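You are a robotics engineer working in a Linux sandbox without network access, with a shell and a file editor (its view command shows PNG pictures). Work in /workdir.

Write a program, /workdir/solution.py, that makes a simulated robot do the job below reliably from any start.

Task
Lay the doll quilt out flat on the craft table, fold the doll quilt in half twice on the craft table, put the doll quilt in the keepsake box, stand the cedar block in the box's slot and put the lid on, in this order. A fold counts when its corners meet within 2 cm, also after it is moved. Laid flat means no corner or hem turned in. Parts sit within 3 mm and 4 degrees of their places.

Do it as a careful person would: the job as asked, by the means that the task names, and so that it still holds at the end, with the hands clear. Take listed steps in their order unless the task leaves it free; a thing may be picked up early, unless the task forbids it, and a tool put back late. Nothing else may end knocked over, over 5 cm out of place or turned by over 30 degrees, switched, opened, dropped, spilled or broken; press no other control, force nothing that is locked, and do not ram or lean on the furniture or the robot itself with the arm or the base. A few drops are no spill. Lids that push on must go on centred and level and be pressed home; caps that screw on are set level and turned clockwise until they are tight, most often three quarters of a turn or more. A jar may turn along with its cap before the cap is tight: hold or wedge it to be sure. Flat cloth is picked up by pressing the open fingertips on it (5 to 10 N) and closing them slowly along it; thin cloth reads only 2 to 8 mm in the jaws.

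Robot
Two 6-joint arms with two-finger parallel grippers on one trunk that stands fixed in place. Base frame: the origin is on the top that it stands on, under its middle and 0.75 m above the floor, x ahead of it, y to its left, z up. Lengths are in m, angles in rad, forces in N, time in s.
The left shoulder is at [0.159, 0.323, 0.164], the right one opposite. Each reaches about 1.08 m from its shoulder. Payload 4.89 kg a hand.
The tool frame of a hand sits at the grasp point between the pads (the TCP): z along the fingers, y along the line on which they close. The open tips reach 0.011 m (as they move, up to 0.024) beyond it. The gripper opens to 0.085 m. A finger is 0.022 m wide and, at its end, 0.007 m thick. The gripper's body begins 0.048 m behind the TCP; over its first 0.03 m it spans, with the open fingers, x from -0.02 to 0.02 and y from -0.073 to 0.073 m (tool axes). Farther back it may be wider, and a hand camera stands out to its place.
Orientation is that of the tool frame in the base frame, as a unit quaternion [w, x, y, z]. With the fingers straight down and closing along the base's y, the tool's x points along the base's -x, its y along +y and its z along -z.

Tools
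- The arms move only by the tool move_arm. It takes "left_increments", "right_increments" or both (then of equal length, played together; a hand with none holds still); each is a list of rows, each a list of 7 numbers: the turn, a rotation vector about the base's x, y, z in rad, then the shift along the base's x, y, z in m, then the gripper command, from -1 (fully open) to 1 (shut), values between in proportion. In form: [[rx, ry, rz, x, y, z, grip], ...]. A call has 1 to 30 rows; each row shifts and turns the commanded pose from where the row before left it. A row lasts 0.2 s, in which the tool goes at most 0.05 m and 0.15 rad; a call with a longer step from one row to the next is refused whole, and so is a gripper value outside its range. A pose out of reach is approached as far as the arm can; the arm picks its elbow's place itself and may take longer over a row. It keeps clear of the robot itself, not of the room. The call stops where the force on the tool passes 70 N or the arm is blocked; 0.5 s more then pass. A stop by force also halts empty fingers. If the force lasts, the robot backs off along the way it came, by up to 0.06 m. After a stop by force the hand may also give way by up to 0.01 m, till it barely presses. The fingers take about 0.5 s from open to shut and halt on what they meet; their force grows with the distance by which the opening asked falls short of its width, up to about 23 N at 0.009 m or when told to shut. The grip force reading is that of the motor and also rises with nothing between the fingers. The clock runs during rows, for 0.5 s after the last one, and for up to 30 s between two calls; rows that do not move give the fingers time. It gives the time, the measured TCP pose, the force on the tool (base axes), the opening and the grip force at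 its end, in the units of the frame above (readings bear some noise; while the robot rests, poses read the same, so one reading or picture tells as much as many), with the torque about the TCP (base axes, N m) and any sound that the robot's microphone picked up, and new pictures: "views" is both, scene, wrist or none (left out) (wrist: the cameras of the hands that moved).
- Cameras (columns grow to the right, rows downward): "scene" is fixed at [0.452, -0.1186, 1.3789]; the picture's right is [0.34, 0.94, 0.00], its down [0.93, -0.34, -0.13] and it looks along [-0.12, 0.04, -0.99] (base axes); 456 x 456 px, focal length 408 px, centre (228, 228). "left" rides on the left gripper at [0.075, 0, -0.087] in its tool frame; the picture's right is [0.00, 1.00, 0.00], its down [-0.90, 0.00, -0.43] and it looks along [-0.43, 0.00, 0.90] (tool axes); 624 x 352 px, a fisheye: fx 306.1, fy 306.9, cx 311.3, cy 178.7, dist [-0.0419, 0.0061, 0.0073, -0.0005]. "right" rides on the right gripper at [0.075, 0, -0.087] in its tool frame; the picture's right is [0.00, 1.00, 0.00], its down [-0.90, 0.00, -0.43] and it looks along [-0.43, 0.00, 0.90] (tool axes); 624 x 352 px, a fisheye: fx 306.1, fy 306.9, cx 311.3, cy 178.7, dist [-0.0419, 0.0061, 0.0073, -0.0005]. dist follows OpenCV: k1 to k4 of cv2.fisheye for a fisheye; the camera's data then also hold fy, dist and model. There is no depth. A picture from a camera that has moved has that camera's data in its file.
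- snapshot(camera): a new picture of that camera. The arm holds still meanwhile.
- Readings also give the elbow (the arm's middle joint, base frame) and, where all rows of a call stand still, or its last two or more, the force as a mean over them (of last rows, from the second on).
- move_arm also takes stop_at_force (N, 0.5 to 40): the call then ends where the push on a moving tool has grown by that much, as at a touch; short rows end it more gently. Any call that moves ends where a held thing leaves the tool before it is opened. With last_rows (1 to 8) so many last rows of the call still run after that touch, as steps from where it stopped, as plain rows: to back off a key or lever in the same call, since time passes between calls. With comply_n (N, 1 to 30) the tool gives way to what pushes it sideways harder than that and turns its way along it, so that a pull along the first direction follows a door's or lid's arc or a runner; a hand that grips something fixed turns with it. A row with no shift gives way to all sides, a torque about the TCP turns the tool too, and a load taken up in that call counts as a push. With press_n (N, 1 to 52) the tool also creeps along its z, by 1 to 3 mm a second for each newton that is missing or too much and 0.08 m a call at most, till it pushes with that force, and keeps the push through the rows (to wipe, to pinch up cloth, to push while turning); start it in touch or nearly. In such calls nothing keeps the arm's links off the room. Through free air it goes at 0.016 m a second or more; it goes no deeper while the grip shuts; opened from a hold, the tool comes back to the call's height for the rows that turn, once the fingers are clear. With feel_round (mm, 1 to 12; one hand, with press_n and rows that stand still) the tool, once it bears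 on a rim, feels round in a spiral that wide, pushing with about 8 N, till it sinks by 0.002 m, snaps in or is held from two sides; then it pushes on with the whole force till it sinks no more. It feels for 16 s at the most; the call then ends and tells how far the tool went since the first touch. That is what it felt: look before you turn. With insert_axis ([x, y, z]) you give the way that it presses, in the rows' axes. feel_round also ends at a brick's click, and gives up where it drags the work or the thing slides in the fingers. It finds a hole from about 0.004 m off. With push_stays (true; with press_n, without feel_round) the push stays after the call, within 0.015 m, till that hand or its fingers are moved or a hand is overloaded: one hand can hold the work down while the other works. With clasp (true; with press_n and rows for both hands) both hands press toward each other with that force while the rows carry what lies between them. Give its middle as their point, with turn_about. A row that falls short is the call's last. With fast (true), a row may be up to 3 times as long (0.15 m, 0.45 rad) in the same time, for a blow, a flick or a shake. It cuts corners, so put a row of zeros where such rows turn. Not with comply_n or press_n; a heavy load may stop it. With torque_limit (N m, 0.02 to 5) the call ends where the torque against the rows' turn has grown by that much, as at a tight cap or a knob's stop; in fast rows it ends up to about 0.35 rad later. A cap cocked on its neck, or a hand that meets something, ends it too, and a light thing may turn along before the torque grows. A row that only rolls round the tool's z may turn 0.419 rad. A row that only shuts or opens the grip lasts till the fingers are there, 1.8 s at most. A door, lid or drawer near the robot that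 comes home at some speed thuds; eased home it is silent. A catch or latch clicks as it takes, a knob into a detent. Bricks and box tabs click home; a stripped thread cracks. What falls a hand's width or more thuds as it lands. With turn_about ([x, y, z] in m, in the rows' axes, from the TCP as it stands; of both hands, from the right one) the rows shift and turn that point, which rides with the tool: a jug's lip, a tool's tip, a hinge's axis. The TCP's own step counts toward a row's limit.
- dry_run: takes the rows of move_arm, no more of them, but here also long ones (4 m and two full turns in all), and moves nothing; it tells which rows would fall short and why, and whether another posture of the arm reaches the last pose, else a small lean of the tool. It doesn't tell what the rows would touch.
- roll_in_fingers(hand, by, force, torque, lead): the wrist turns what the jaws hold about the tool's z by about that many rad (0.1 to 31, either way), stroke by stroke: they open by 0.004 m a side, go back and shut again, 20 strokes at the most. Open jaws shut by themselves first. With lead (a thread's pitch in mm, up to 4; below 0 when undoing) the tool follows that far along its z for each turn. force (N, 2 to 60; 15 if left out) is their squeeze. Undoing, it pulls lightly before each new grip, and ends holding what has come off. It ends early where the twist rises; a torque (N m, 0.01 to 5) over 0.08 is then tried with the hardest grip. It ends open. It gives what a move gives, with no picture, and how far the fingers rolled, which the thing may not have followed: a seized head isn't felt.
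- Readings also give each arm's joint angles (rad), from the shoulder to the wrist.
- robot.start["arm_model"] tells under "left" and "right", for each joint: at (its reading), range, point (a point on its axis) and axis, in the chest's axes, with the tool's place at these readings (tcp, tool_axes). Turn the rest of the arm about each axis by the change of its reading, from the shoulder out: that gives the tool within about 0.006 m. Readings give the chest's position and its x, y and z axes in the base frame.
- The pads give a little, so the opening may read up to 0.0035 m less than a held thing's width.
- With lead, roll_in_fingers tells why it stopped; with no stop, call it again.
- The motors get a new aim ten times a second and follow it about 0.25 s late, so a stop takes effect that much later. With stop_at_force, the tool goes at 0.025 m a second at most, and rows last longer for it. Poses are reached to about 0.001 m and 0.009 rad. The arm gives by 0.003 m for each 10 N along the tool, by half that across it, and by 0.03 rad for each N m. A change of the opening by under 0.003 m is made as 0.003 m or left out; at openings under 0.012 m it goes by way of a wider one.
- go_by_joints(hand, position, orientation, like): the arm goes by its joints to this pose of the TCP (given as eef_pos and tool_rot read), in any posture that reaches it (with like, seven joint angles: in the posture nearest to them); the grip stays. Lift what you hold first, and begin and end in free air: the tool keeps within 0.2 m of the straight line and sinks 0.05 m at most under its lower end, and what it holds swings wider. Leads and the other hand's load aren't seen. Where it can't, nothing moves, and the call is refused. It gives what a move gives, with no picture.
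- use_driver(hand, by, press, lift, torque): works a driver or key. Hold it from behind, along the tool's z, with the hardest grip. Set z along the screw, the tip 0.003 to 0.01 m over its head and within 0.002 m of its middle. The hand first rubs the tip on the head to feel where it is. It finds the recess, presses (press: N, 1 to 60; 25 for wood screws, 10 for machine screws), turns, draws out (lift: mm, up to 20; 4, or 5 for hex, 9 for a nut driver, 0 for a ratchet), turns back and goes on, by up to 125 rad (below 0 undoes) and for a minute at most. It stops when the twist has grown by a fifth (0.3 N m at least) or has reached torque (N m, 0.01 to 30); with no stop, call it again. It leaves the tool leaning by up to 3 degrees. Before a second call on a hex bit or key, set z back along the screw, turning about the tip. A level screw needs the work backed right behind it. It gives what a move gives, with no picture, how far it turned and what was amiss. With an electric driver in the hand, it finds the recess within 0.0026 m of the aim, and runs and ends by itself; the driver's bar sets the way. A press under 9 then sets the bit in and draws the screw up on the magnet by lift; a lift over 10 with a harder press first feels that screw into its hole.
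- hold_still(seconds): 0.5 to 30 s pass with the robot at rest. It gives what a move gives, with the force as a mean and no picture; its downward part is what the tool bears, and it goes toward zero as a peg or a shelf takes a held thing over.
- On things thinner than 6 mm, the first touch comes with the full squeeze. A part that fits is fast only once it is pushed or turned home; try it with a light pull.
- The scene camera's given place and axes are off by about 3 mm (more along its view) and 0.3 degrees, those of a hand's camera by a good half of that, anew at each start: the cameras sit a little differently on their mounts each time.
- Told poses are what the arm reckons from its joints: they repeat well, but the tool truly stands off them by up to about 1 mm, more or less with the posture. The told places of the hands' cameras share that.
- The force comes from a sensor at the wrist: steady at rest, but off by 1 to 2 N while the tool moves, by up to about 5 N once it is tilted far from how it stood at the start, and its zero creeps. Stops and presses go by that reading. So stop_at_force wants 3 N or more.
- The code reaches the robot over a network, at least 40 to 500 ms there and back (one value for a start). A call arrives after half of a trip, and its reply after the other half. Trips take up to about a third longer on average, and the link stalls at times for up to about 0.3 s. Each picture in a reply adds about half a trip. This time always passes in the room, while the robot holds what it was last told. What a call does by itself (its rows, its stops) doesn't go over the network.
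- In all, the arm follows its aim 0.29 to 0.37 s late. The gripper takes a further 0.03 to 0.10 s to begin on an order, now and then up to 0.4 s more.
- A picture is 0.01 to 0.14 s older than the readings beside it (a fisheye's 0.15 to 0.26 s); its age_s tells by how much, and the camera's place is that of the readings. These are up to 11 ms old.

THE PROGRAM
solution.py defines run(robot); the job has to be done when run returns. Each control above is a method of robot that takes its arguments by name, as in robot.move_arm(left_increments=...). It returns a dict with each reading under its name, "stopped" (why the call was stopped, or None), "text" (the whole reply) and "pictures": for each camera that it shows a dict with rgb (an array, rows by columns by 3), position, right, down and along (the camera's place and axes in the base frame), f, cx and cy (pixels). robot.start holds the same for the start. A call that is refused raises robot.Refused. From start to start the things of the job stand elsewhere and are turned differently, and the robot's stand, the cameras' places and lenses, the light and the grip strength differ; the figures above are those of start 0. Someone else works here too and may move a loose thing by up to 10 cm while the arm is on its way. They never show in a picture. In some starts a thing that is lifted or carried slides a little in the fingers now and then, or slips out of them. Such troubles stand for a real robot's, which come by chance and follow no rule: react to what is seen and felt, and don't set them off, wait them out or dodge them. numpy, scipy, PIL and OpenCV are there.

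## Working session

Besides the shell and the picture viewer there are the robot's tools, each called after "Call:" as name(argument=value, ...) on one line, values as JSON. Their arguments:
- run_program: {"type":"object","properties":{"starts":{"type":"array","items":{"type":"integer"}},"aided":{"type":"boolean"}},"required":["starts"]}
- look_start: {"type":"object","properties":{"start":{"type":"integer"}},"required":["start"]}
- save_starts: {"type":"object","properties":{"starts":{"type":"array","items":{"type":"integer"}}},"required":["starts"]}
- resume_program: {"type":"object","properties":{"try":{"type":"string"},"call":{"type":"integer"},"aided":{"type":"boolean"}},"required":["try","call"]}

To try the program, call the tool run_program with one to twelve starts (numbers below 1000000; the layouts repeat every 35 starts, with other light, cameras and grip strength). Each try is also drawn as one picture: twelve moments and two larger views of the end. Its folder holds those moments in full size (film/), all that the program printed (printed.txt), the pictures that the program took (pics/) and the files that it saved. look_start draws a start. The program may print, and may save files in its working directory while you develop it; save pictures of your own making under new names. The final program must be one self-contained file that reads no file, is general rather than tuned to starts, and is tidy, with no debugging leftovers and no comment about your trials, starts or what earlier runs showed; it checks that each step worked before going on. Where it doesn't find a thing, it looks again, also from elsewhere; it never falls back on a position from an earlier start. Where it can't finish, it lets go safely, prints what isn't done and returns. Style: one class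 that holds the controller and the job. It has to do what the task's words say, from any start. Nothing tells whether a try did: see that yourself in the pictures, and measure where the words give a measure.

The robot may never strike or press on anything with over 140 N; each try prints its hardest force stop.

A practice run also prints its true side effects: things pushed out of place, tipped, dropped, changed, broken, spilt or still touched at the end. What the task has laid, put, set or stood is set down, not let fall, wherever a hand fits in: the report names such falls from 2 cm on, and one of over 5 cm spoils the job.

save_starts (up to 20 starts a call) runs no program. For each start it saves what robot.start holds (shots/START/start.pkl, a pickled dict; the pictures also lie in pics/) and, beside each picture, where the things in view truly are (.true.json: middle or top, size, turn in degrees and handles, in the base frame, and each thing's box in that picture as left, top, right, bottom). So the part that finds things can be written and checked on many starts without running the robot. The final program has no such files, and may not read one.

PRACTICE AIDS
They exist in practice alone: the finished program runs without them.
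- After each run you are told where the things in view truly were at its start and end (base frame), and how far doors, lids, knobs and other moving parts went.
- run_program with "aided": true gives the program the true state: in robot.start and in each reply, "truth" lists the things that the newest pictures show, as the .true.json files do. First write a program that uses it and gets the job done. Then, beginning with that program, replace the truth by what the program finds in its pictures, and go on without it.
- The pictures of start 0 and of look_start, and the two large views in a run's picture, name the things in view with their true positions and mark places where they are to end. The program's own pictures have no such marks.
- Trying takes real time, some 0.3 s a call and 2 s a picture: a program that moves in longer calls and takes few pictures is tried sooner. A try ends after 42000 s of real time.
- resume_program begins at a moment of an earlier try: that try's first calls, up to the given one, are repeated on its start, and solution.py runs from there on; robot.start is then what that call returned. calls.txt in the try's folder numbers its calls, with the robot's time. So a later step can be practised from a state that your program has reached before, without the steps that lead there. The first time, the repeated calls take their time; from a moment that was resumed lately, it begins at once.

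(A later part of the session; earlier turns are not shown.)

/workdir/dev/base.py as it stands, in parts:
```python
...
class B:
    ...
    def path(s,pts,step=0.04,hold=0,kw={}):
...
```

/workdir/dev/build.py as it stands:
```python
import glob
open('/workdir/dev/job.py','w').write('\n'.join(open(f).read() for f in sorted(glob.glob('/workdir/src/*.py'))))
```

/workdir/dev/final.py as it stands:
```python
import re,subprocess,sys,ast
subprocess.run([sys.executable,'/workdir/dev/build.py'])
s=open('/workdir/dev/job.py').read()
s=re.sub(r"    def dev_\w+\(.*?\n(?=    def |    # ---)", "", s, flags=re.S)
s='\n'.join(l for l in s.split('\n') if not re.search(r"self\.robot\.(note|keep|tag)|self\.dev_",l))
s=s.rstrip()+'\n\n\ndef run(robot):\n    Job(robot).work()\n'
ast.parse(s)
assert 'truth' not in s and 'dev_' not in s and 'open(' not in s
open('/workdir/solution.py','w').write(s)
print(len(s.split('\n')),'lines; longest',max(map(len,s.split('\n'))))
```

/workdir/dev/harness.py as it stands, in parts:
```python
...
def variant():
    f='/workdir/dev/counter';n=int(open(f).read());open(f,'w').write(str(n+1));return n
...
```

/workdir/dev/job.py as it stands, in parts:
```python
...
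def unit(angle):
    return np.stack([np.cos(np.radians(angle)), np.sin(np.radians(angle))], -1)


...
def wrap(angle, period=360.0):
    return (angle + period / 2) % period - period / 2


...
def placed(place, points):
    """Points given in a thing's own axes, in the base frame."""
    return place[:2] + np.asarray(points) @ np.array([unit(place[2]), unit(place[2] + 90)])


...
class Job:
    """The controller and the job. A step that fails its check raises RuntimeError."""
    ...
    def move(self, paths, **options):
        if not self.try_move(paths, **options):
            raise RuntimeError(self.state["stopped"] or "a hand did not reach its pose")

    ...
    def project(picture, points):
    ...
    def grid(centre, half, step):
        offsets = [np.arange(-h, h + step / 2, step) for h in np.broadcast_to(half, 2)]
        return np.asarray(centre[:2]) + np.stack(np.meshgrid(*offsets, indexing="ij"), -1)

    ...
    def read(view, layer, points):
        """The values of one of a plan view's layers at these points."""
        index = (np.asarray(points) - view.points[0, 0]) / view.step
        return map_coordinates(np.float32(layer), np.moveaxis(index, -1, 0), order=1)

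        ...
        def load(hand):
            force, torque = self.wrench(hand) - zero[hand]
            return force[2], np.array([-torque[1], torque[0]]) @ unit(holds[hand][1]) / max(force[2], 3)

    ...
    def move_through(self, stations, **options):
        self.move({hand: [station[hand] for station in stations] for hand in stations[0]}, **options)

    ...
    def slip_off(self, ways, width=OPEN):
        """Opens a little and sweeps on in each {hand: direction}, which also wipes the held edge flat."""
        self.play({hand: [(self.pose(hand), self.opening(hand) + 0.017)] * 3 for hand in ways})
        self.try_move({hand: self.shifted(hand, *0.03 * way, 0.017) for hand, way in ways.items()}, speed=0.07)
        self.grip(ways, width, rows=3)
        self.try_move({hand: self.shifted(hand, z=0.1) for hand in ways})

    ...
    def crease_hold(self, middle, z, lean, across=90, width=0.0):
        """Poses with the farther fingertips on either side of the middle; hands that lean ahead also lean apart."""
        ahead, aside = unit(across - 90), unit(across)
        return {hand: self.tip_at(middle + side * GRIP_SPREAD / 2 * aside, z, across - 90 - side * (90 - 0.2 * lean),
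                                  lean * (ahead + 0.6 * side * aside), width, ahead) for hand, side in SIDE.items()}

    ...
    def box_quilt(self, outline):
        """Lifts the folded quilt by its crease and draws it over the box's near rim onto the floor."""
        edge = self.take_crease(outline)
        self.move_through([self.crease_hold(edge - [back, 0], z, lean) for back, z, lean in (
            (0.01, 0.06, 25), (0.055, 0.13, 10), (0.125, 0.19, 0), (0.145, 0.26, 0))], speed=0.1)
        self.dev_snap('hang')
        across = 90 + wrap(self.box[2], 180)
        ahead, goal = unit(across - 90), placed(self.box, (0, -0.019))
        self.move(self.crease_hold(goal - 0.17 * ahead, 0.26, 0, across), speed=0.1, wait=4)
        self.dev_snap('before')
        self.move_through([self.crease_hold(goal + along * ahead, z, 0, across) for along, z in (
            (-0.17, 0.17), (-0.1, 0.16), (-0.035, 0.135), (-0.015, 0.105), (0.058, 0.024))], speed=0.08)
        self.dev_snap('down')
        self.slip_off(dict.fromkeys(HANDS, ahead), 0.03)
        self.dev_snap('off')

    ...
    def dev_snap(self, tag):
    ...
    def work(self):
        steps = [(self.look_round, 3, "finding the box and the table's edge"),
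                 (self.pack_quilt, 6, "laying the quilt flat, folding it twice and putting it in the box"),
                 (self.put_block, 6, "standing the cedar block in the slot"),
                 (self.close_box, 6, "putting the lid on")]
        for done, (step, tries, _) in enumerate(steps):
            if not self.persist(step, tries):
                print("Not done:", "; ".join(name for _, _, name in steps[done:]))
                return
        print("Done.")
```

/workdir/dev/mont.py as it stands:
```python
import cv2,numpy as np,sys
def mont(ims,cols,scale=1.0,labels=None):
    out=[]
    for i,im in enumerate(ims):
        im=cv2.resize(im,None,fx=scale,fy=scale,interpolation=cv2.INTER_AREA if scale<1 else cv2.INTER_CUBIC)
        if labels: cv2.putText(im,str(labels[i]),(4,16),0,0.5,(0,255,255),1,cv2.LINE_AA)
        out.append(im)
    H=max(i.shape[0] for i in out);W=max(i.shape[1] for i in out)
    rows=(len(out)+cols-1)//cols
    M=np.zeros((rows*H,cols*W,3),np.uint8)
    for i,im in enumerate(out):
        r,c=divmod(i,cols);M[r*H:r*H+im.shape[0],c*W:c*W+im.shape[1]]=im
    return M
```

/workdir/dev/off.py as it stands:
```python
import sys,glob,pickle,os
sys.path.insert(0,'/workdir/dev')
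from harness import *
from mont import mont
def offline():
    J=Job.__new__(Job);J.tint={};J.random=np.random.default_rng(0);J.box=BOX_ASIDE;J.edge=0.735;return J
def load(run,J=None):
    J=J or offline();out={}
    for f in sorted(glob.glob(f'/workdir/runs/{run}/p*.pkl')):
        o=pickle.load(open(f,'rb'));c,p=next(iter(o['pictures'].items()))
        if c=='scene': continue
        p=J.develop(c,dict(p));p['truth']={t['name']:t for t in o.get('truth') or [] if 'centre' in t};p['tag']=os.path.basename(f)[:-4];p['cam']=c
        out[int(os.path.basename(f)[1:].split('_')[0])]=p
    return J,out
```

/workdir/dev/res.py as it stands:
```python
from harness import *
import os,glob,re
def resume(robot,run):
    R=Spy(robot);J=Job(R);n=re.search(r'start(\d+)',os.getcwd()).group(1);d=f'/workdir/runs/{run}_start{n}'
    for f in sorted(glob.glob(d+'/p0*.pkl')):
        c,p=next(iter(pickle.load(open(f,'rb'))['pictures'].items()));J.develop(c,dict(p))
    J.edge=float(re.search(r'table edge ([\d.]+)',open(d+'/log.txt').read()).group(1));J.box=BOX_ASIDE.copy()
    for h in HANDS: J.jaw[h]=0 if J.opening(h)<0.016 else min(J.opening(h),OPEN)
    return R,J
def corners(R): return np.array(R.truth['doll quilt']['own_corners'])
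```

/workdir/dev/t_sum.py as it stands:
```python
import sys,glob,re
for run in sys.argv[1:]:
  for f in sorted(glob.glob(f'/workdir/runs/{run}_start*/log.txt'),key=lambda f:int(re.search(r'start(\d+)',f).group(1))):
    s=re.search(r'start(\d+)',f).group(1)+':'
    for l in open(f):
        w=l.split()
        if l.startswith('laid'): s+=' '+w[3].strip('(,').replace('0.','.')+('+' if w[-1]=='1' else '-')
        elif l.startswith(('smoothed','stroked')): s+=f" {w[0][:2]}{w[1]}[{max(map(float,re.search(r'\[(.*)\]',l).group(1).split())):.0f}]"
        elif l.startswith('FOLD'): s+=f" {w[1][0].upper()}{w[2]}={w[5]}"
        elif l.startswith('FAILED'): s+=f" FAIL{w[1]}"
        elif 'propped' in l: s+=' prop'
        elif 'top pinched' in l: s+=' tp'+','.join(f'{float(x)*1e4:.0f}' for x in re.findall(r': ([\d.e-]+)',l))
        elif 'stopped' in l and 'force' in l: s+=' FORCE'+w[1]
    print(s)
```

View /workdir/viz/a.png

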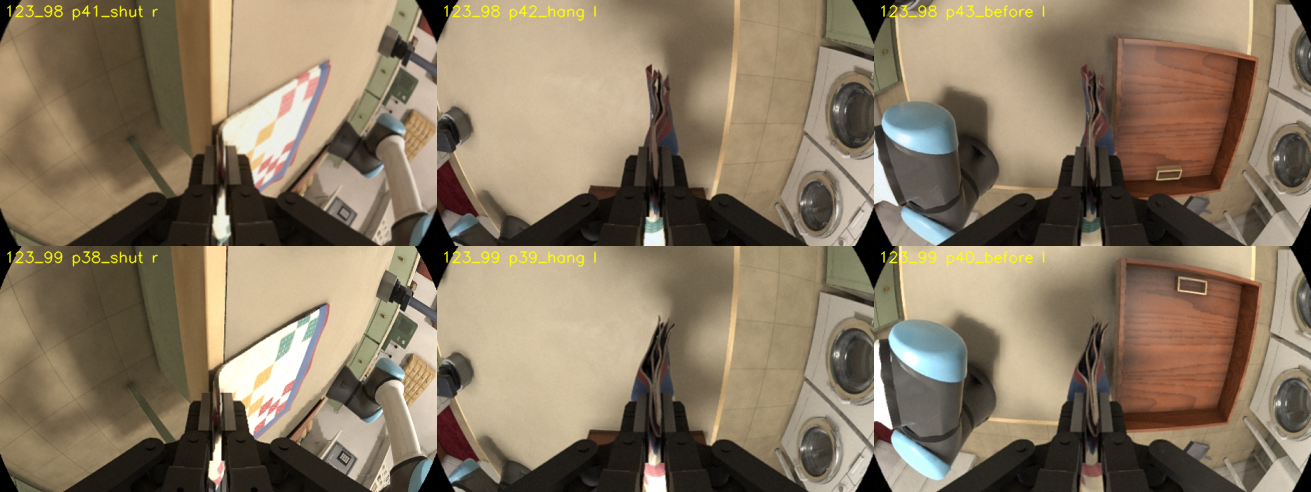

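```bash
cd /workdir && python - <<'EOF'
L=[l for l in open('runs/123_start98/calls.txt') if 'snapshot' in l]
print(L[42])
EOF
echo 0 > dev/counter; cat > solution.py <<'EOF'
import sys;sys.path.insert(0,'/workdir/dev')
from res import *
P=[((-0.17, 0.17), (-0.11, 0.155), (-0.055, 0.125), (-0.025, 0.09), (0.01, 0.06), (0.058, 0.024)),
   ((-0.17, 0.17), (-0.1, 0.16), (-0.035, 0.135), (-0.015, 0.105), (0.058, 0.024))]
@guarded
def run(robot):
    R,J=resume(robot,'123');R.snapshot(camera='left');v=variant()
    J.box=np.array([0.52,-0.317,179.]);across=90+wrap(J.box[2],180)
    ahead,goal=unit(across-90),placed(J.box,(0,-0.019))
    st=[J.crease_hold(goal+a*ahead,z,0,across) for a,z in P[v%2]]
    if v==0: J.move_through(st,speed=0.08)
    else:
        for s in st: J.move(s,speed=0.08);J.dev_snap('step')
    J.dev_snap('down');J.slip_off(dict.fromkeys(HANDS,ahead),0.03);J.dev_snap('off')
EOF
```

```text
241 539.8 s snapshot
```

Call:
resume_program(try="runs/123_start98", call=241, aided=true)

```text
start 98: the program ran to its end; ended at 554 s after 11 calls; force stops 0; side effects: none; picture: runs/124_start98/film.png
truly, at the start (base frame, m): doll quilt middle [0.355, 0.07, 0.024], its own corners [[0.38, 0.041, 0.001], [0.452, 0.135, 0.012], [0.328, 0.18, 0.001], [0.336, -0.036, 0.002]], 21% lying open; craft table top [0.29, 0.1, 0.0], turned 90.0 degrees; keepsake box top [0.483, -0.188, 0.006], turned 92.0 degrees; keepsake box middle [0.464, -0.189, 0.032], turned 92.0 degrees; cedar block middle [0.547, 0.337, 0.009], turned -62.0 degrees; keepsake box lid middle [0.352, 0.474, 0.022], turned 102.0 degrees
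truly, at the end (base frame, m): doll quilt middle [0.526, -0.29, 0.01], its own corners [[0.451, -0.188, 0.011], [0.453, -0.195, 0.007], [0.449, -0.192, 0.009], [0.44, -0.193, 0.011]], 26% lying open; keepsake box top [0.52, -0.298, 0.006], turned 179.0 degrees; keepsake box middle [0.52, -0.317, 0.032], turned 179.0 degrees; cedar block middle [0.547, 0.337, 0.009], turned -62.0 degrees; keepsake box lid middle [0.352, 0.474, 0.022], turned 102.0 degrees
```

Call:
resume_program(try="runs/123_start98", call=241, aided=true)

```text
start 98: the program ran to its end; ended at 557 s after 20 calls; force stops 0; side effects: none; picture: runs/125_start98/film.png
truly, at the start (base frame, m): doll quilt middle [0.355, 0.07, 0.024], its own corners [[0.38, 0.041, 0.001], [0.452, 0.135, 0.012], [0.328, 0.18, 0.001], [0.336, -0.036, 0.002]], 21% lying open; craft table top [0.29, 0.1, 0.0], turned 90.0 degrees; keepsake box top [0.483, -0.188, 0.006], turned 92.0 degrees; keepsake box middle [0.464, -0.189, 0.032], turned 92.0 degrees; cedar block middle [0.547, 0.337, 0.009], turned -62.0 degrees; keepsake box lid middle [0.352, 0.474, 0.022], turned 102.0 degrees
truly, at the end (base frame, m): doll quilt middle [0.555, -0.292, 0.01], its own corners [[0.482, -0.19, 0.011], [0.483, -0.2, 0.007], [0.476, -0.197, 0.008], [0.467, -0.197, 0.011]], 26% lying open; keepsake box top [0.52, -0.298, 0.006], turned 179.0 degrees; keepsake box middle [0.52, -0.317, 0.032], turned 179.0 degrees; cedar block middle [0.547, 0.337, 0.009], turned -62.0 degrees; keepsake box lid middle [0.352, 0.474, 0.022], turned 102.0 degrees
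```

Call:
resume_program(try="runs/123_start98", call=241, aided=true)

```text
start 98: the program ran to its end; ended at 559 s after 22 calls; force stops 0; side effects: none; picture: runs/126_start98/film.png
truly, at the start (base frame, m): doll quilt middle [0.355, 0.07, 0.024], its own corners [[0.38, 0.041, 0.001], [0.452, 0.135, 0.012], [0.328, 0.18, 0.001], [0.336, -0.036, 0.002]], 21% lying open; craft table top [0.29, 0.1, 0.0], turned 90.0 degrees; keepsake box top [0.483, -0.188, 0.006], turned 92.0 degrees; keepsake box middle [0.464, -0.189, 0.032], turned 92.0 degrees; cedar block middle [0.547, 0.337, 0.009], turned -62.0 degrees; keepsake box lid middle [0.352, 0.474, 0.022], turned 102.0 degrees
truly, at the end (base frame, m): doll quilt middle [0.526, -0.291, 0.01], its own corners [[0.45, -0.189, 0.011], [0.452, -0.197, 0.007], [0.448, -0.193, 0.009], [0.439, -0.194, 0.011]], 26% lying open; keepsake box top [0.52, -0.298, 0.006], turned 179.0 degrees; keepsake box middle [0.52, -0.317, 0.032], turned 179.0 degrees; cedar block middle [0.547, 0.337, 0.009], turned -62.0 degrees; keepsake box lid middle [0.352, 0.474, 0.022], turned 102.0 degrees
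```

```bash
cd /workdir; for r in 124 125 126; do echo $r; sed 's/ w .*corners/ /' runs/${r}_start98/log.txt; done
```

```text
124
    down 3 tips [579, -229, 27] [577, -369, 23]  [451, -188, 11] [452, -196, 7] [448, -193, 9] [439, -194, 12]
    off 5 tips [610, -229, 141] [608, -370, 141]  [451, -188, 11] [453, -195, 7] [449, -192, 9] [440, -193, 11]
125
    step 2 tips [352, -225, 169] [349, -365, 170]  [348, -190, 33] [367, -204, 26] [357, -198, 24] [352, -199, 19]
    step 3 tips [422, -226, 160] [419, -366, 159]  [375, -189, 35] [385, -204, 24] [382, -198, 23] [373, -198, 19]
    step 4 tips [487, -227, 134] [484, -368, 135]  [458, -194, 9] [474, -203, 7] [464, -200, 7] [453, -200, 7]
    step 5 tips [507, -228, 106] [504, -367, 104]  [457, -193, 11] [473, -202, 7] [464, -200, 9] [452, -200, 10]
    step 6 tips [579, -229, 25] [577, -369, 26]  [483, -190, 11] [483, -200, 7] [476, -196, 9] [468, -197, 12]
    down 8 tips [579, -229, 25] [577, -369, 26]  [483, -190, 11] [483, -200, 7] [476, -196, 9] [468, -197, 12]
    off 10 tips [609, -230, 141] [607, -371, 142]  [482, -190, 11] [483, -200, 7] [476, -197, 8] [467, -197, 11]
126
    step 2 tips [352, -225, 170] [350, -365, 170]  [347, -189, 34] [365, -203, 27] [355, -197, 24] [350, -198, 20]
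    step 3 tips [411, -226, 154] [409, -366, 155]  [375, -190, 24] [385, -205, 15] [382, -199, 13] [374, -199, 9]
    step 4 tips [467, -227, 125] [464, -367, 125]  [369, -187, 50] [371, -201, 36] [370, -195, 37] [361, -195, 37]
    step 5 tips [497, -228, 91] [495, -368, 90]  [421, -192, 11] [425, -199, 7] [421, -196, 8] [411, -198, 10]
    step 6 tips [531, -228, 60] [529, -368, 60]  [422, -192, 12] [425, -199, 7] [421, -196, 9] [411, -198, 12]
    step 7 tips [579, -230, 27] [577, -370, 24]  [450, -189, 12] [450, -198, 7] [446, -194, 9] [438, -195, 12]
    down 9 tips [579, -230, 27] [577, -370, 24]  [450, -189, 11] [450, -198, 7] [446, -194, 9] [438, -195, 12]
    off 11 tips [609, -229, 142] [608, -371, 142]  [450, -189, 11] [452, -197, 7] [448, -193, 9] [439, -194, 11]
```

```bash
cd /workdir && python - <<'EOF'
s=open('src/50_quilt_steps.py').read()
s=s.replace("""(-0.17, 0.17), (-0.1, 0.16), (-0.035, 0.135), (-0.015, 0.105), (0.058, 0.024))], speed=0.08)""","""(-0.17, 0.17), (-0.11, 0.155), (-0.055, 0.125), (-0.025, 0.09), (0.01, 0.06), (0.058, 0.024))], speed=0.08)""")
open('src/50_quilt_steps.py','w').write(s)
s=open('src/70_job.py').read()
s=s.replace("(self.put_block, 6,","(self.put_block, 10,").replace("(self.close_box, 6,","(self.close_box, 10,")
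open('src/70_job.py','w').write(s)
EOF
python dev/build.py; python dev/t_sum.py 106 109 | sed 's/ tp[0-9,]*//g'
cat > dev/t_nf.py <<'EOF'
import sys,glob,re,pickle,os
sys.path.insert(0,'/workdir/dev')
from mont import *
from job import *
ims=[];lab=[]
for run in sys.argv[1:]:
  for d in sorted(glob.glob(f'/workdir/runs/{run}_start*')):
    L=open(d+'/log.txt').read().split('\n');sp=0
    for i,l in enumerate(L):
        if l.startswith('FOLD'): break
        if l.startswith('  spread'): sp=float(l.split()[1])
        if l.startswith('laid'): tw=l.split()[-1]
        if l.startswith('smoothed') and max(map(float,re.search(r'\[(.*)\]',l).group(1).split()))>23:
            n=int(l.split()[1]);o=pickle.load(open(glob.glob(d+f'/p{n:02d}_*.pkl')[0],'rb'));p=next(iter(o['pictures'].values()))
            p={k:np.asarray(v) if isinstance(v,list) else v for k,v in p.items()}
            g=Job.grid((0.445,0.05),0.23,0.002)[::-1,::-1];px=Job.project(p,np.insert(g,2,0.003,-1)).astype(np.float32)
            ims.append(cv2.remap(p['rgb'],px,None,cv2.INTER_LINEAR)[:,:,::-1].copy());lab.append(f"{d.split('start')[1]}:{n} t{tw} s{sp*1000:.0f}")
cv2.imwrite('/workdir/viz/a.png',mont(ims,6,1,lab));print(len(ims))
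EOF
python dev/t_nf.py 106 109 123
```

```text
70: .3+ .45+ .9+ sm20[40] 1.0- sm26[12] H30=16 Q43=11 B55=11
71: .28- .75+ .76+ .99+ sm22[6] H26=7 Q39=10 B51=10
72: .86- .89+ .99- sm17[5] H21=7 Q34=14 B46=13
73: .48- .72- .68+ .97+ sm19[15] 1.0+ FORCE22 sm23[13] 1.0- sm27[13] .98+ sm31[16] .96+ .97+ sm38[12] .99+ FORCE41 sm42[15] .97- sm46[9]
74: .38+ .55- .98+ sm16[13] 1.0+ sm20[15] .98+ sm24[17] .98+ sm28[16] .99- sm32[17] .98+ sm37[20] 1.0- sm41[18] .97- sm45[19] .98+ sm49[15]
77: .98- sm11[8] H15=8 Q28=9 B40=11
78: .82- 1.0+ FORCE14 sm15[6] H19=13 Q32=14 B44=9
79: .59+ .84- FORCE14 .95+ 1.0+ sm19[17] .98+ sm23[16] .99+ sm27[14] .99+ sm31[14] 1.0+ sm35[13] .99+ sm39[13] .97+ sm43[13] .98+
80: .8- .85+ sm16[46] .98+ sm20[14] .99+ sm24[17] .98+ sm28[16] .99- sm32[19] .99+ sm36[16] .98+ sm40[16] 1.0+ sm44[20] .99+ sm48[16]
82: .8- sm9[37] .72- .96+ sm16[7] H20=15 FAIL22
97: .22+ .22+ .22+ .22+ .22+ .34- .69+ .97- sm25[34] .97+ sm29[19] .97+ sm33[21] .98+ sm37[16] .93+ .68- .8+ .99+
103: .39+ .82- .79- .81+ .69+ .6- .9+ sm28[25] .98- sm32[37] 1.0- sm36[4] H40=7 Q53=18 prop
81: .52+ .79- .98+ sm24[9] H28=30 Q41=33 FAIL41 .33- .3+ .62- .99+ sm57[6] H61=21 FAIL63 .36- .44+ .96- sm78[5] H82=60 Q95=60 B107=19
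83: .48+ .73- .87+ .99- sm22[6] H26=33 Q39=33 B51=19
84: .32- FORCE13 .95+ sm17[370] .98+ sm26[14] st28[2] H32=16 Q45=23 B57=16 FAIL81
85: .96- sm11[8] H15=5 Q28=13 prop B40=13 FAIL64 FAIL71
86: .37- 1.0+ sm16[6] H20=6 Q33=13 B45=10
87: .58- .99- sm16[5] H20=7 Q33=9 prop B45=7 FAIL71 FAIL78
88: .47+ .63- 1.0- sm17[370] .98- sm22[370] .97- sm27[370] .97+ sm33[370] .98- sm38[370] .97+ sm43[370] FORCE46 .97- sm48[370] .98+ sm53[7] H57=8 Q70=9 B82=10
89: .33- .98- sm12[7] H16=21 FAIL16 .45- .58+ .74- .7+ .76- .97- sm42[16] st43[7] H47=31 Q60=32 B72=26
90: .52- .68+ .69- .98- sm23[14] st24[9] H28=12 Q41=11 B53=10
92: .57+ .99- sm15[8] H19=8 Q32=9 B44=11
93: .75- sm12[370] .99+ sm19[6] H23=19 Q37=12 B49=13
94: .38- .56+ .75- .74+ .89- sm26[370] .98+ sm32[7] H36=22 Q49=161 FAIL49 .37- .6+ .8- FORCE63 .71- .86+ .93- sm73[370] .97+ sm78[27] .97+ sm83[21] st84[7] H88=32 Q101=33 B113=18
21
```

View /workdir/viz/a.png

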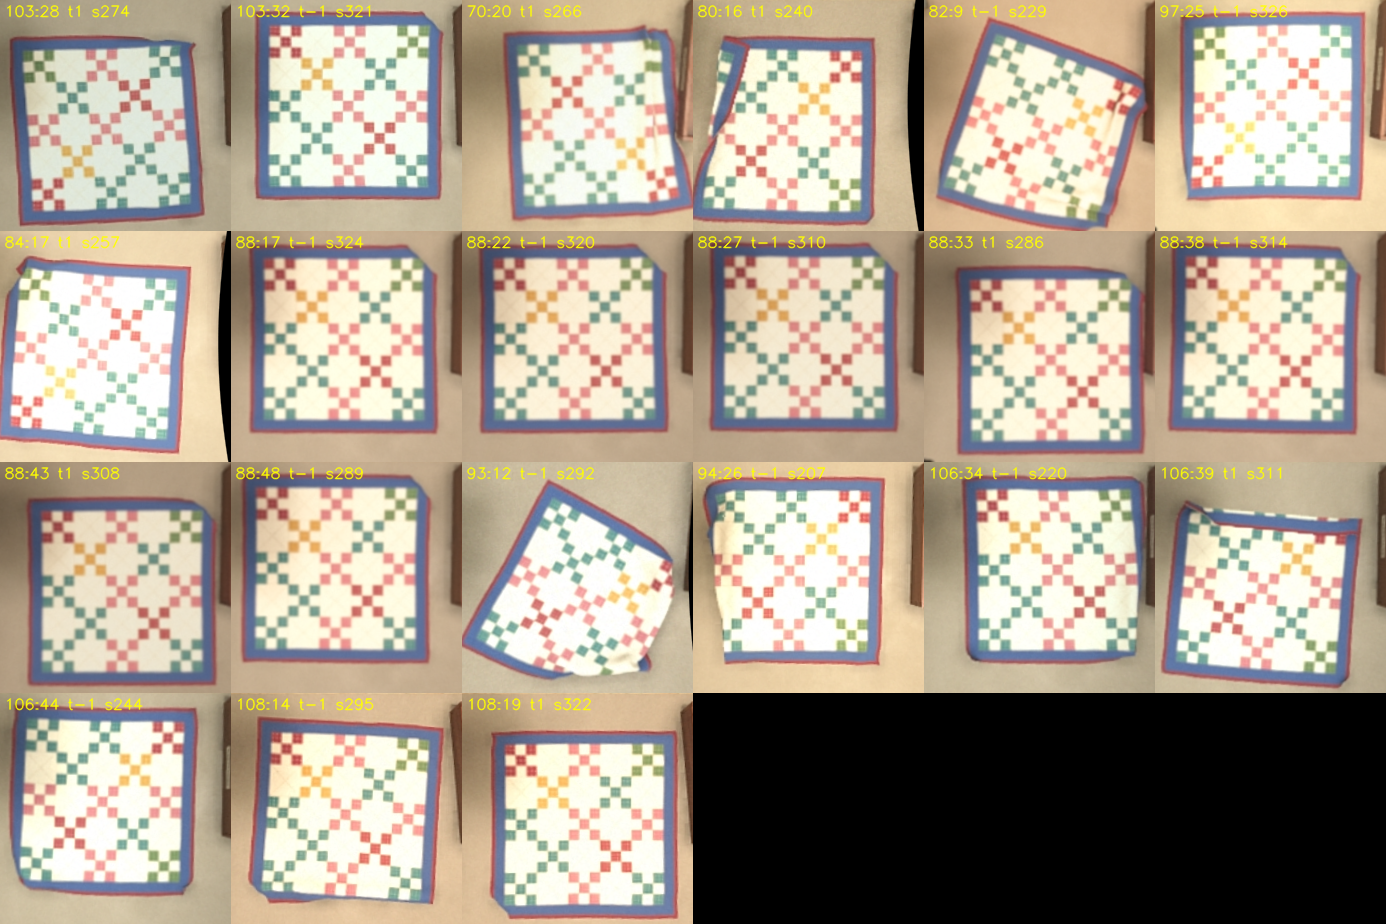

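```bash
cd /workdir && python dev/final.py && python -m pyflakes solution.py 2>/dev/null; grep -n "note\|tag\b\|keep(" solution.py; cp solution.py solution_v2.py; cat dev/t_checks.py dev/pics.py
```

```text
1305 lines; longest 127
from pics import *
# replays check_fold on the pictures of unaided runs
ims=[];lab=[]
for run in sorted(glob.glob(f'/workdir/runs/{sys.argv[1]}_start*')):
    J,P=loadpics(os.path.basename(run));ks=sorted(P)
    for a,b in zip(ks,ks[1:]):
        p,q=P[a],P[b]
        if abs(p['position'][2]-0.36)<0.004 and abs(q['position'][2]-0.36)<0.004 and length(p['position']-q['position'])<0.01:
            spot=(p['position']+q['position'])[:2]/2;box=p['cam']=='right';folds=1 if not box and spot[0]>0.4 else 2
            it=iter((p,q));J.look=lambda *a:next(it);res=[]
            J.dev_fold=lambda *a:res.extend(a)
            try: J.check_fold('left',spot,folds,FLOOR_Z*box);ok='ok'
            except RuntimeError as e: ok='FAIL'
            t=f"{run.split('start')[1]} {a} {'box' if box else folds} {ok}"
            print(t,*((np.round(res[3]*1000),round(res[4]*1000),round(float(res[5]),2)) if res else ()))
            g=J.grid(spot,(0.21 if folds==1 else 0.13,0.13),0.0007);px=J.project(p,np.insert(g,2,0.005+0.006*box,-1)).astype(np.float32)
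            im=cv2.remap(p['rgb'][...,::-1].copy(),px,None,cv2.INTER_LINEAR)[::-1,::-1];im=np.pad(im,((0,601-len(im)),(0,0),(0,0)))
            if ok=='FAIL' or box or len(sys.argv)>2: ims.append(np.ascontiguousarray(im));lab.append(t)
cv2.imwrite('/workdir/viz/a.png',mont(ims,6,0.67,lab))
import sys,glob,json,os
sys.path.insert(0,'/workdir/dev')
from off import *
def loadpics(run):
    J=offline();out={}
    for f in sorted(glob.glob(f'/workdir/runs/{run}/pics/*.png'),key=lambda f:int(os.path.basename(f).split('_')[0])):
        n,c=os.path.basename(f)[:-4].split('_')
        if c=='scene' or int(n)==0: continue
        p=json.load(open(f[:-4]+'.json'));p['rgb']=cv2.imread(f)[...,::-1].copy();p=J.develop(c,p);p['cam']=c;out[int(n)]=p
    return J,out
if __name__=='__main__':
    ims=[];lab=[]
    for a in sys.argv[3:]:
        run,ids=a.split(':');fs={int(os.path.basename(f).split('_')[0]):f for f in glob.glob(f"/workdir/runs/{run.replace('_','_start')}/pics/*.png")}
        ks=sorted(fs)
        if '-' in ids: lo,hi=map(int,ids.split('-'));ks=[k for k in ks if lo<=k<=hi]
        else: ks=list(map(int,ids.split(',')))
        for k in ks: ims.append(cv2.imread(fs[k]));lab.append(os.path.basename(fs[k])[:-4])
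    cv2.imwrite('/workdir/viz/a.png',mont(ims,int(sys.argv[1]),float(sys.argv[2]),lab))
```

Call:
run_program(starts=[112,113,114,115,116,117,118,119,120,121,122,123])

```text
start 112: the program ran to its end; ended at 848 s after 343 calls; force stops 1, the hardest at 70 N; side effects: none; picture: runs/127_start112/film.png
truly, at the start (base frame, m): doll quilt middle [0.455, 0.159, 0.021], its own corners [[0.479, 0.129, 0.001], [0.546, 0.246, 0.024], [0.453, 0.302, 0.001], [0.377, 0.055, 0.001]], 29% lying open; craft table top [0.29, 0.1, 0.0], turned 90.0 degrees; keepsake box top [0.454, -0.221, 0.006], turned -71.0 degrees; keepsake box middle [0.472, -0.215, 0.032], turned -71.0 degrees; cedar block middle [0.639, 0.423, 0.03], turned 22.0 degrees; keepsake box lid middle [0.378, 0.468, 0.022], turned 100.0 degrees
truly, at the end (base frame, m): craft table top [0.29, 0.1, 0.0], turned 90.0 degrees; keepsake box middle [0.473, -0.213, 0.032], turned -70.0 degrees; keepsake box lid middle [0.473, -0.213, 0.079], turned 110.0 degrees; cedar block board middle [0.623, 0.373, 0.004], turned 97.0 degrees
Done.

start 113: the program ran to its end; ended at 2093 s after 890 calls; force stops 1, the hardest at 74 N; side effects: none; picture: runs/127_start113/film.png
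truly, at the start (base frame, m): doll quilt middle [0.43, 0.161, 0.02], its own corners [[0.446, 0.118, 0.001], [0.535, 0.195, 0.006], [0.425, 0.239, 0.001], [0.339, 0.061, 0.001]], 28% lying open; craft table top [0.29, 0.1, 0.0], turned 90.0 degrees; keepsake box top [0.52, -0.153, 0.006], turned 87.0 degrees; keepsake box middle [0.501, -0.152, 0.032], turned 87.0 degrees; cedar block middle [0.643, 0.44, 0.03], turned -171.0 degrees; keepsake box lid middle [0.376, 0.486, 0.022], turned 75.0 degrees; cedar block board middle [0.624, 0.412, 0.004], turned 82.0 degrees
truly, at the end (base frame, m): doll quilt middle [0.521, -0.147, 0.009], its own corners [[0.422, -0.22, 0.014], [0.432, -0.233, 0.019], [0.432, -0.232, 0.008], [0.431, -0.23, 0.007]], 27% lying open; craft table top [0.29, 0.1, 0.0], turned 90.0 degrees; keepsake box middle [0.509, -0.148, 0.032], turned 87.0 degrees; keepsake box lid middle [0.509, -0.148, 0.079], turned 87.0 degrees; cedar block board middle [0.624, 0.412, 0.004], turned 82.0 degrees
Failed: the quilt's corners do not meet
Failed: the quilt's corners do not meet
Done.

start 114: the program ran to its end; ended at 1626 s after 668 calls; force stops 1, the hardest at 76 N; side effects: none; picture: runs/127_start114/film.png
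truly, at the start (base frame, m): doll quilt middle [0.437, 0.103, 0.024], its own corners [[0.453, 0.07, 0.001], [0.539, 0.187, 0.025], [0.407, 0.212, 0.001], [0.372, -0.002, 0.001]], 24% lying open; craft table top [0.29, 0.1, 0.0], turned 90.0 degrees; keepsake box top [0.463, -0.27, 0.006], turned 171.0 degrees; keepsake box middle [0.46, -0.289, 0.032], turned 171.0 degrees; cedar block middle [0.608, 0.388, 0.03], turned -30.0 degrees; keepsake box lid middle [0.389, 0.469, 0.022], turned 164.0 degrees
truly, at the end (base frame, m): doll quilt middle [0.468, -0.261, 0.01], its own corners [[0.402, -0.152, 0.018], [0.401, -0.164, 0.007], [0.393, -0.159, 0.009], [0.393, -0.16, 0.01]], 26% lying open; craft table top [0.29, 0.1, 0.0], turned 90.0 degrees; keepsake box top [0.465, -0.27, 0.006], turned 172.0 degrees; keepsake box middle [0.463, -0.289, 0.032], turned 172.0 degrees; cedar block middle [0.447, -0.41, 0.028], turned 172.0 degrees; keepsake box lid middle [0.462, -0.289, 0.079], turned 172.0 degrees; cedar block board middle [0.61, 0.42, 0.004], turned 96.0 degrees
Failed: the quilt's corners do not meet
Done.

start 115: the program ran to its end; ended at 4375 s after 1726 calls; force stops 0; side effects: none; picture: runs/127_start115/film.png
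truly, at the start (base frame, m): doll quilt middle [0.353, 0.1, 0.023], its own corners [[0.377, 0.071, 0.001], [0.442, 0.181, 0.033], [0.361, 0.223, 0.001], [0.324, 0.015, 0.003]], 26% lying open; craft table top [0.29, 0.1, 0.0], turned 90.0 degrees; keepsake box top [0.469, -0.134, 0.006], turned 168.0 degrees; keepsake box middle [0.465, -0.153, 0.032], turned 168.0 degrees; cedar block middle [0.619, 0.358, 0.028], turned -51.0 degrees; keepsake box lid middle [0.372, 0.475, 0.022], turned -163.0 degrees
truly, at the end (base frame, m): doll quilt middle [0.47, -0.131, 0.01], its own corners [[0.397, -0.021, 0.009], [0.394, -0.038, 0.018], [0.399, -0.035, 0.017], [0.404, -0.024, 0.007]], 27% lying open; craft table top [0.29, 0.1, 0.0], turned 90.0 degrees; keepsake box top [0.471, -0.137, 0.006], turned 169.0 degrees; keepsake box middle [0.468, -0.156, 0.032], turned 169.0 degrees; cedar block middle [0.446, -0.276, 0.028], turned 169.0 degrees; keepsake box lid middle [0.467, -0.156, 0.079], turned 169.0 degrees; cedar block board middle [0.625, 0.421, 0.004], turned 95.0 degrees
Failed: the quilt's corners do not meet
Failed: the quilt's corners do not meet
Failed: the quilt's corners do not meet
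Spreading the quilt again: a hand did not reach its pose
Spreading the quilt again: the hem is not where it was seen
Failed: the quilt could not be laid flat
Done.

start 116: the program ran to its end; ended at 5553 s after 2332 calls; force stops 3, the hardest at 82 N; side effects: none; picture: runs/127_start116/film.png
truly, at the start (base frame, m): doll quilt middle [0.461, 0.02, 0.023], its own corners [[0.481, 0.0, 0.001], [0.55, 0.115, 0.004], [0.436, 0.123, 0.001], [0.381, -0.094, 0.002]], 25% lying open; craft table top [0.34, 0.05, 0.0], turned 90.0 degrees; keepsake box top [0.554, -0.329, 0.006], turned 118.0 degrees; keepsake box middle [0.537, -0.338, 0.032], turned 118.0 degrees; cedar block middle [0.694, 0.373, 0.027], turned -124.0 degrees; keepsake box lid middle [0.402, 0.415, 0.022], turned -115.0 degrees; cedar block board middle [0.663, 0.314, 0.004], turned 79.0 degrees
truly, at the end (base frame, m): doll quilt middle [0.344, 0.016, 0.004], its own corners [[0.25, 0.091, 0.006], [0.247, 0.087, 0.003], [0.254, 0.103, 0.012], [0.256, 0.105, 0.001]], 27% lying open; craft table top [0.34, 0.05, 0.0], turned 90.0 degrees; keepsake box top [0.521, -0.292, 0.006], turned 179.0 degrees; keepsake box middle [0.52, -0.311, 0.032], turned 179.0 degrees; cedar block middle [0.695, 0.375, 0.027], turned -124.0 degrees; keepsake box lid middle [0.329, 0.55, 0.022], turned -90.0 degrees; cedar block board middle [0.663, 0.315, 0.004], turned 79.0 degrees
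Failed: the quilt could not be laid flat
Failed: the quilt could not be laid flat
Failed: the quilt's corners do not meet
Failed: the quilt's corners do not meet
Failed: the quilt's corners do not meet
Failed: the quilt's corners do not meet
Not done: laying the quilt flat, folding it twice and putting it in the box; standing the cedar block in the slot; putting the lid on

start 117: the program ran to its end; ended at 2518 s after 1041 calls; force stops 1, the hardest at 74 N; side effects: none; picture: runs/127_start117/film.png
truly, at the start (base frame, m): doll quilt middle [0.435, 0.06, 0.021], its own corners [[0.458, 0.026, 0.001], [0.53, 0.152, 0.024], [0.404, 0.134, 0.001], [0.362, -0.059, 0.005]], 28% lying open; craft table top [0.34, 0.05, 0.0], turned 90.0 degrees; keepsake box top [0.481, -0.278, 0.006], turned -8.0 degrees; keepsake box middle [0.484, -0.259, 0.032], turned -8.0 degrees; cedar block middle [0.712, 0.378, 0.022], turned -70.0 degrees; keepsake box lid middle [0.441, 0.442, 0.022], turned 97.0 degrees; cedar block board middle [0.673, 0.324, 0.004], turned 101.0 degrees
truly, at the end (base frame, m): doll quilt middle [0.481, -0.268, 0.01], its own corners [[0.408, -0.168, 0.008], [0.41, -0.167, 0.007], [0.402, -0.17, 0.02], [0.402, -0.174, 0.018]], 26% lying open; craft table top [0.34, 0.05, 0.0], turned 90.0 degrees; keepsake box top [0.486, -0.273, 0.006], turned -7.0 degrees; keepsake box middle [0.488, -0.255, 0.032], turned -7.0 degrees; cedar block middle [0.502, -0.133, 0.028], turned -6.0 degrees; keepsake box lid middle [0.488, -0.254, 0.079], turned 174.0 degrees; cedar block board middle [0.673, 0.324, 0.004], turned 101.0 degrees
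Failed: the quilt's corners do not meet
Failed: the lid is not home on the box
Failed: the lid is not home on the box
Failed: stopped in row 30 (right hand): the held thing left the tool; the commanded pose is now the measured one
Done.

start 118: the program ran to its end; ended at 983 s after 404 calls; force stops 0; side effects: none; picture: runs/127_start118/film.png
truly, at the start (base frame, m): doll quilt middle [0.363, 0.107, 0.02], its own corners [[0.38, 0.079, 0.001], [0.453, 0.16, 0.001], [0.383, 0.196, 0.001], [0.276, -0.023, 0.002]], 27% lying open; craft table top [0.29, 0.1, 0.0], turned 90.0 degrees; keepsake box top [0.466, -0.269, 0.006], turned -75.0 degrees; keepsake box middle [0.485, -0.264, 0.032], turned -75.0 degrees; cedar block middle [0.657, 0.418, 0.027], turned 13.0 degrees; keepsake box lid middle [0.357, 0.497, 0.022], turned -114.0 degrees; cedar block board middle [0.609, 0.405, 0.004], turned 80.0 degrees
truly, at the end (base frame, m): doll quilt middle [0.476, -0.276, 0.01], its own corners [[0.544, -0.169, 0.01], [0.543, -0.176, 0.007], [0.546, -0.173, 0.009], [0.539, -0.166, 0.009]], 26% lying open; craft table top [0.29, 0.1, 0.0], turned 90.0 degrees; keepsake box top [0.464, -0.265, 0.006], turned -73.0 degrees; keepsake box middle [0.482, -0.26, 0.032], turned -73.0 degrees; keepsake box lid middle [0.482, -0.26, 0.079], turned -73.0 degrees; cedar block board middle [0.609, 0.405, 0.004], turned 80.0 degrees
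Done.

start 119: the program ran to its end; ended at 1194 s after 484 calls; force stops 0; side effects: none; picture: runs/127_start119/film.png
truly, at the start (base frame, m): doll quilt middle [0.41, 0.129, 0.024], its own corners [[0.433, 0.095, 0.001], [0.501, 0.218, 0.008], [0.331, 0.155, 0.037], [0.399, 0.037, 0.006]], 23% lying open; craft table top [0.29, 0.1, 0.0], turned 90.0 degrees; keepsake box top [0.468, -0.248, 0.006], turned -109.0 degrees; keepsake box middle [0.486, -0.254, 0.032], turned -109.0 degrees; cedar block middle [0.635, 0.409, 0.03], turned 121.0 degrees; keepsake box lid middle [0.374, 0.469, 0.022], turned 97.0 degrees
truly, at the end (base frame, m): craft table top [0.29, 0.1, 0.0], turned 90.0 degrees; keepsake box middle [0.488, -0.248, 0.032], turned -110.0 degrees; keepsake box lid middle [0.488, -0.248, 0.079], turned 70.0 degrees; cedar block board middle [0.619, 0.435, 0.004], turned 84.0 degrees
Spreading the quilt again: the hem is not where it was seen
Done.

start 120: the program ran to its end; ended at 716 s after 289 calls; force stops 0; side effects: none; picture: runs/127_start120/film.png
truly, at the start (base frame, m): doll quilt middle [0.486, 0.09, 0.02], its own corners [[0.495, 0.06, 0.001], [0.589, 0.127, 0.004], [0.492, 0.188, 0.001], [0.41, -0.005, 0.001]], 28% lying open; craft table top [0.29, 0.1, 0.0], turned 90.0 degrees; keepsake box top [0.511, -0.152, 0.006], turned -173.0 degrees; keepsake box middle [0.513, -0.17, 0.032], turned -173.0 degrees; cedar block middle [0.638, 0.375, 0.03], turned -25.0 degrees; keepsake box lid middle [0.362, 0.477, 0.022], turned 92.0 degrees; cedar block board middle [0.61, 0.369, 0.004], turned 84.0 degrees
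truly, at the end (base frame, m): craft table top [0.29, 0.1, 0.0], turned 90.0 degrees; keepsake box middle [0.518, -0.175, 0.032], turned -173.0 degrees; keepsake box lid middle [0.518, -0.175, 0.079], turned 8.0 degrees; cedar block board middle [0.61, 0.369, 0.004], turned 84.0 degrees
Done.

start 121: the program ran to its end; ended at 2434 s after 1024 calls; force stops 0; side effects: none; picture: runs/127_start121/film.png
truly, at the start (base frame, m): doll quilt middle [0.436, 0.098, 0.021], its own corners [[0.458, 0.078, 0.001], [0.523, 0.206, 0.018], [0.443, 0.186, 0.001], [0.346, -0.017, 0.001]], 27% lying open; craft table top [0.29, 0.1, 0.0], turned 90.0 degrees; keepsake box top [0.505, -0.236, 0.006], turned 10.0 degrees; keepsake box middle [0.501, -0.217, 0.032], turned 10.0 degrees; cedar block middle [0.633, 0.353, 0.03], turned 120.0 degrees; keepsake box lid middle [0.372, 0.477, 0.022], turned 105.0 degrees
truly, at the end (base frame, m): craft table top [0.29, 0.1, 0.0], turned 90.0 degrees; keepsake box middle [0.491, -0.214, 0.032], turned 9.0 degrees; keepsake box lid middle [0.491, -0.214, 0.079], turned -171.0 degrees; cedar block board middle [0.608, 0.365, 0.004], turned 84.0 degrees
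Failed: the quilt's corners do not meet
Failed: the quilt's corners do not meet
Spreading the quilt again: the cloth did not stay in the fingers
Spreading the quilt again: stopped in row 7 (right hand): the held thing left the tool; the commanded pose is now the measured one
Done.

start 122: the program ran to its end; ended at 1339 s after 555 calls; force stops 0; side effects: none; picture: runs/127_start122/film.png
truly, at the start (base frame, m): doll quilt middle [0.532, 0.055, 0.024], its own corners [[0.547, 0.022, 0.001], [0.646, 0.106, 0.013], [0.524, 0.131, 0.001], [0.455, -0.023, 0.003]], 23% lying open; craft table top [0.34, 0.05, 0.0], turned 90.0 degrees; keepsake box top [0.546, -0.224, 0.006], turned 79.0 degrees; keepsake box middle [0.528, -0.22, 0.032], turned 79.0 degrees; cedar block middle [0.676, 0.376, 0.03], turned -19.0 degrees; keepsake box lid middle [0.377, 0.409, 0.022], turned 126.0 degrees; cedar block board middle [0.662, 0.349, 0.004], turned 64.0 degrees
truly, at the end (base frame, m): craft table top [0.34, 0.05, 0.0], turned 90.0 degrees; keepsake box middle [0.531, -0.212, 0.032], turned 76.0 degrees; keepsake box lid middle [0.531, -0.212, 0.079], turned 76.0 degrees; cedar block board middle [0.662, 0.349, 0.004], turned 64.0 degrees
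Failed: stopped in row 6 (right hand): the held thing left the tool; the commanded pose is now the measured one
Failed: stopped in row 11 (right hand): the held thing left the tool; the commanded pose is now the measured one
Failed: the lid is not home on the box
Done.

start 123: the program ran to its end; ended at 5815 s after 2411 calls; force stops 2, the hardest at 70 N; side effects: none; picture: runs/127_start123/film.png
truly, at the start (base frame, m): doll quilt middle [0.381, 0.133, 0.024], its own corners [[0.406, 0.109, 0.001], [0.476, 0.231, 0.021], [0.389, 0.249, 0.001], [0.331, 0.07, 0.001]], 29% lying open; craft table top [0.29, 0.1, 0.0], turned 90.0 degrees; keepsake box top [0.441, -0.258, 0.006], turned -13.0 degrees; keepsake box middle [0.445, -0.24, 0.032], turned -13.0 degrees; cedar block middle [0.656, 0.367, 0.022], turned 111.0 degrees; keepsake box lid middle [0.376, 0.466, 0.022], turned -83.0 degrees; cedar block board middle [0.615, 0.457, 0.004], turned 62.0 degrees
truly, at the end (base frame, m): doll quilt middle [0.52, -0.324, 0.009], its own corners [[0.435, -0.226, 0.012], [0.439, -0.234, 0.009], [0.452, -0.221, 0.017], [0.431, -0.235, 0.014]], 27% lying open; craft table top [0.29, 0.1, 0.0], turned 90.0 degrees; keepsake box top [0.52, -0.328, 0.006], turned -2.0 degrees; keepsake box middle [0.52, -0.309, 0.032], turned -2.0 degrees; cedar block middle [0.656, 0.367, 0.022], turned 111.0 degrees; keepsake box lid middle [0.376, 0.466, 0.022], turned -83.0 degrees; cedar block board middle [0.615, 0.457, 0.004], turned 62.0 degrees
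Failed: the quilt's corners do not meet
Failed: the quilt's corners do not meet
Failed: the quilt could not be laid flat
Failed: the quilt could not be laid flat
Failed: the quilt could not be laid flat
Failed: the quilt's corners do not meet
Not done: laying the quilt flat, folding it twice and putting it in the box; standing the cedar block in the slot; putting the lid on
```

```bash
cd /workdir && python dev/t_checks.py 127 | tr '\n' ';' | sed 's/\. / /g; s/\.\]/]/g'
```

```text
112 200 1 ok [8 3] 7 0.92;112 242 2 ok [2 5] 11 0.93;112 268 box ok [6 9] 14 0.91;113 192 1 ok [17  3] 9 0.94;113 232 2 ok [4 6] 12 0.92;113 257 box FAIL [3 3] 3 0.0;113 463 1 ok [16  4] 9 0.94;113 502 2 ok [10  5] 9 0.93;113 526 box FAIL [7 4] 4 0.0;113 775 1 ok [16  2] 9 0.93;113 812 2 ok [ 3 10] 12 0.93;113 836 box ok [5 9] 14 0.89;114 232 1 ok [15  3] 8 0.86;114 271 2 ok [6 2] 8 0.92;114 296 box FAIL [6 3] 7 0.0;114 542 1 ok [18  0] 11 0.91;114 580 2 ok [ 5 12] 11 0.89;114 608 box ok [ 7 12] 8 0.88;115 227 1 FAIL [14  2] 17 0.92;115 509 1 ok [11  3] 9 0.92;115 547 2 ok [3 7] 15 0.92;115 571 box FAIL [10  3] 4 0.0;115 847 1 ok [13  2] 8 0.91;115 884 2 FAIL [ 3 12] 17 0.92;115 908 box FAIL [8 7] 14 0.0;115 1626 1 ok [13  2] 10 0.91;115 1663 2 ok [2 6] 17 0.92;115 1686 box ok [ 9 12] 16 0.91;116 1505 1 ok [19  3] 10 0.94;116 1541 2 ok [9 4] 15 0.94;116 1566 box FAIL [14  6] 4 0.0;116 1760 1 ok [12  2] 10 0.94;116 1798 2 FAIL [ 6 10] 18 0.94;116 1972 1 ok [17  5] 11 0.93;116 2009 2 ok [7 6] 17 0.8;116 2370 1 ok [18  5] 9 0.93;116 2408 2 FAIL [ 5 12] 19 0.94;117 244 1 ok [14  1] 11 0.87;117 284 2 ok [4 5] 12 0.89;117 310 box FAIL [ 6 -1] 6 0.0;117 784 1 ok [12  1] 8 0.87;117 821 2 ok [6 2] 10 0.88;117 846 box ok [7 2] 6 0.84;118 269 1 ok [9 3] 9 0.94;118 307 2 ok [4 6] 12 0.92;118 332 box ok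 [7 3] 5 0.88;119 343 1 ok [13  0] 10 0.85;119 381 2 ok [6 2] 10 0.86;119 406 box ok [7 4] 8 0.89;120 133 1 ok [11  3] 7 0.94;120 174 2 ok [4 3] 12 0.92;120 205 box ok [10  5] 9 0.92;121 175 1 ok [16  5] 9 0.92;121 215 2 ok [6 6] 13 0.93;121 241 box FAIL [6 0] 6 0.0;121 468 1 ok [19  6] 10 0.93;121 504 2 ok [ 5 12] 12 0.92;121 528 box FAIL [8 7] 4 0.0;121 912 1 ok [16  2] 11 0.94;121 950 2 ok [9 6] 13 0.92;121 973 box ok [6 9] 12 0.9;122 220 1 ok [16  5] 8 0.93;122 259 2 ok [8 9] 9 0.92;122 286 box ok [9 8] 8 0.9;123 162 1 ok [15  4] 8 0.91;123 202 2 ok [7 8] 11 0.93;123 228 box FAIL [8 5] 4 0.0;123 393 1 ok [11  1] 11 0.91;123 432 2 ok [2 8] 7 0.9;123 457 box FAIL [8 3] 4 0.0;123 2427 1 ok [17  4] 8 0.93;123 2463 2 ok [5 4] 16 0.92;123 2487 box FAIL [ 9 10] 5 0.0;
```

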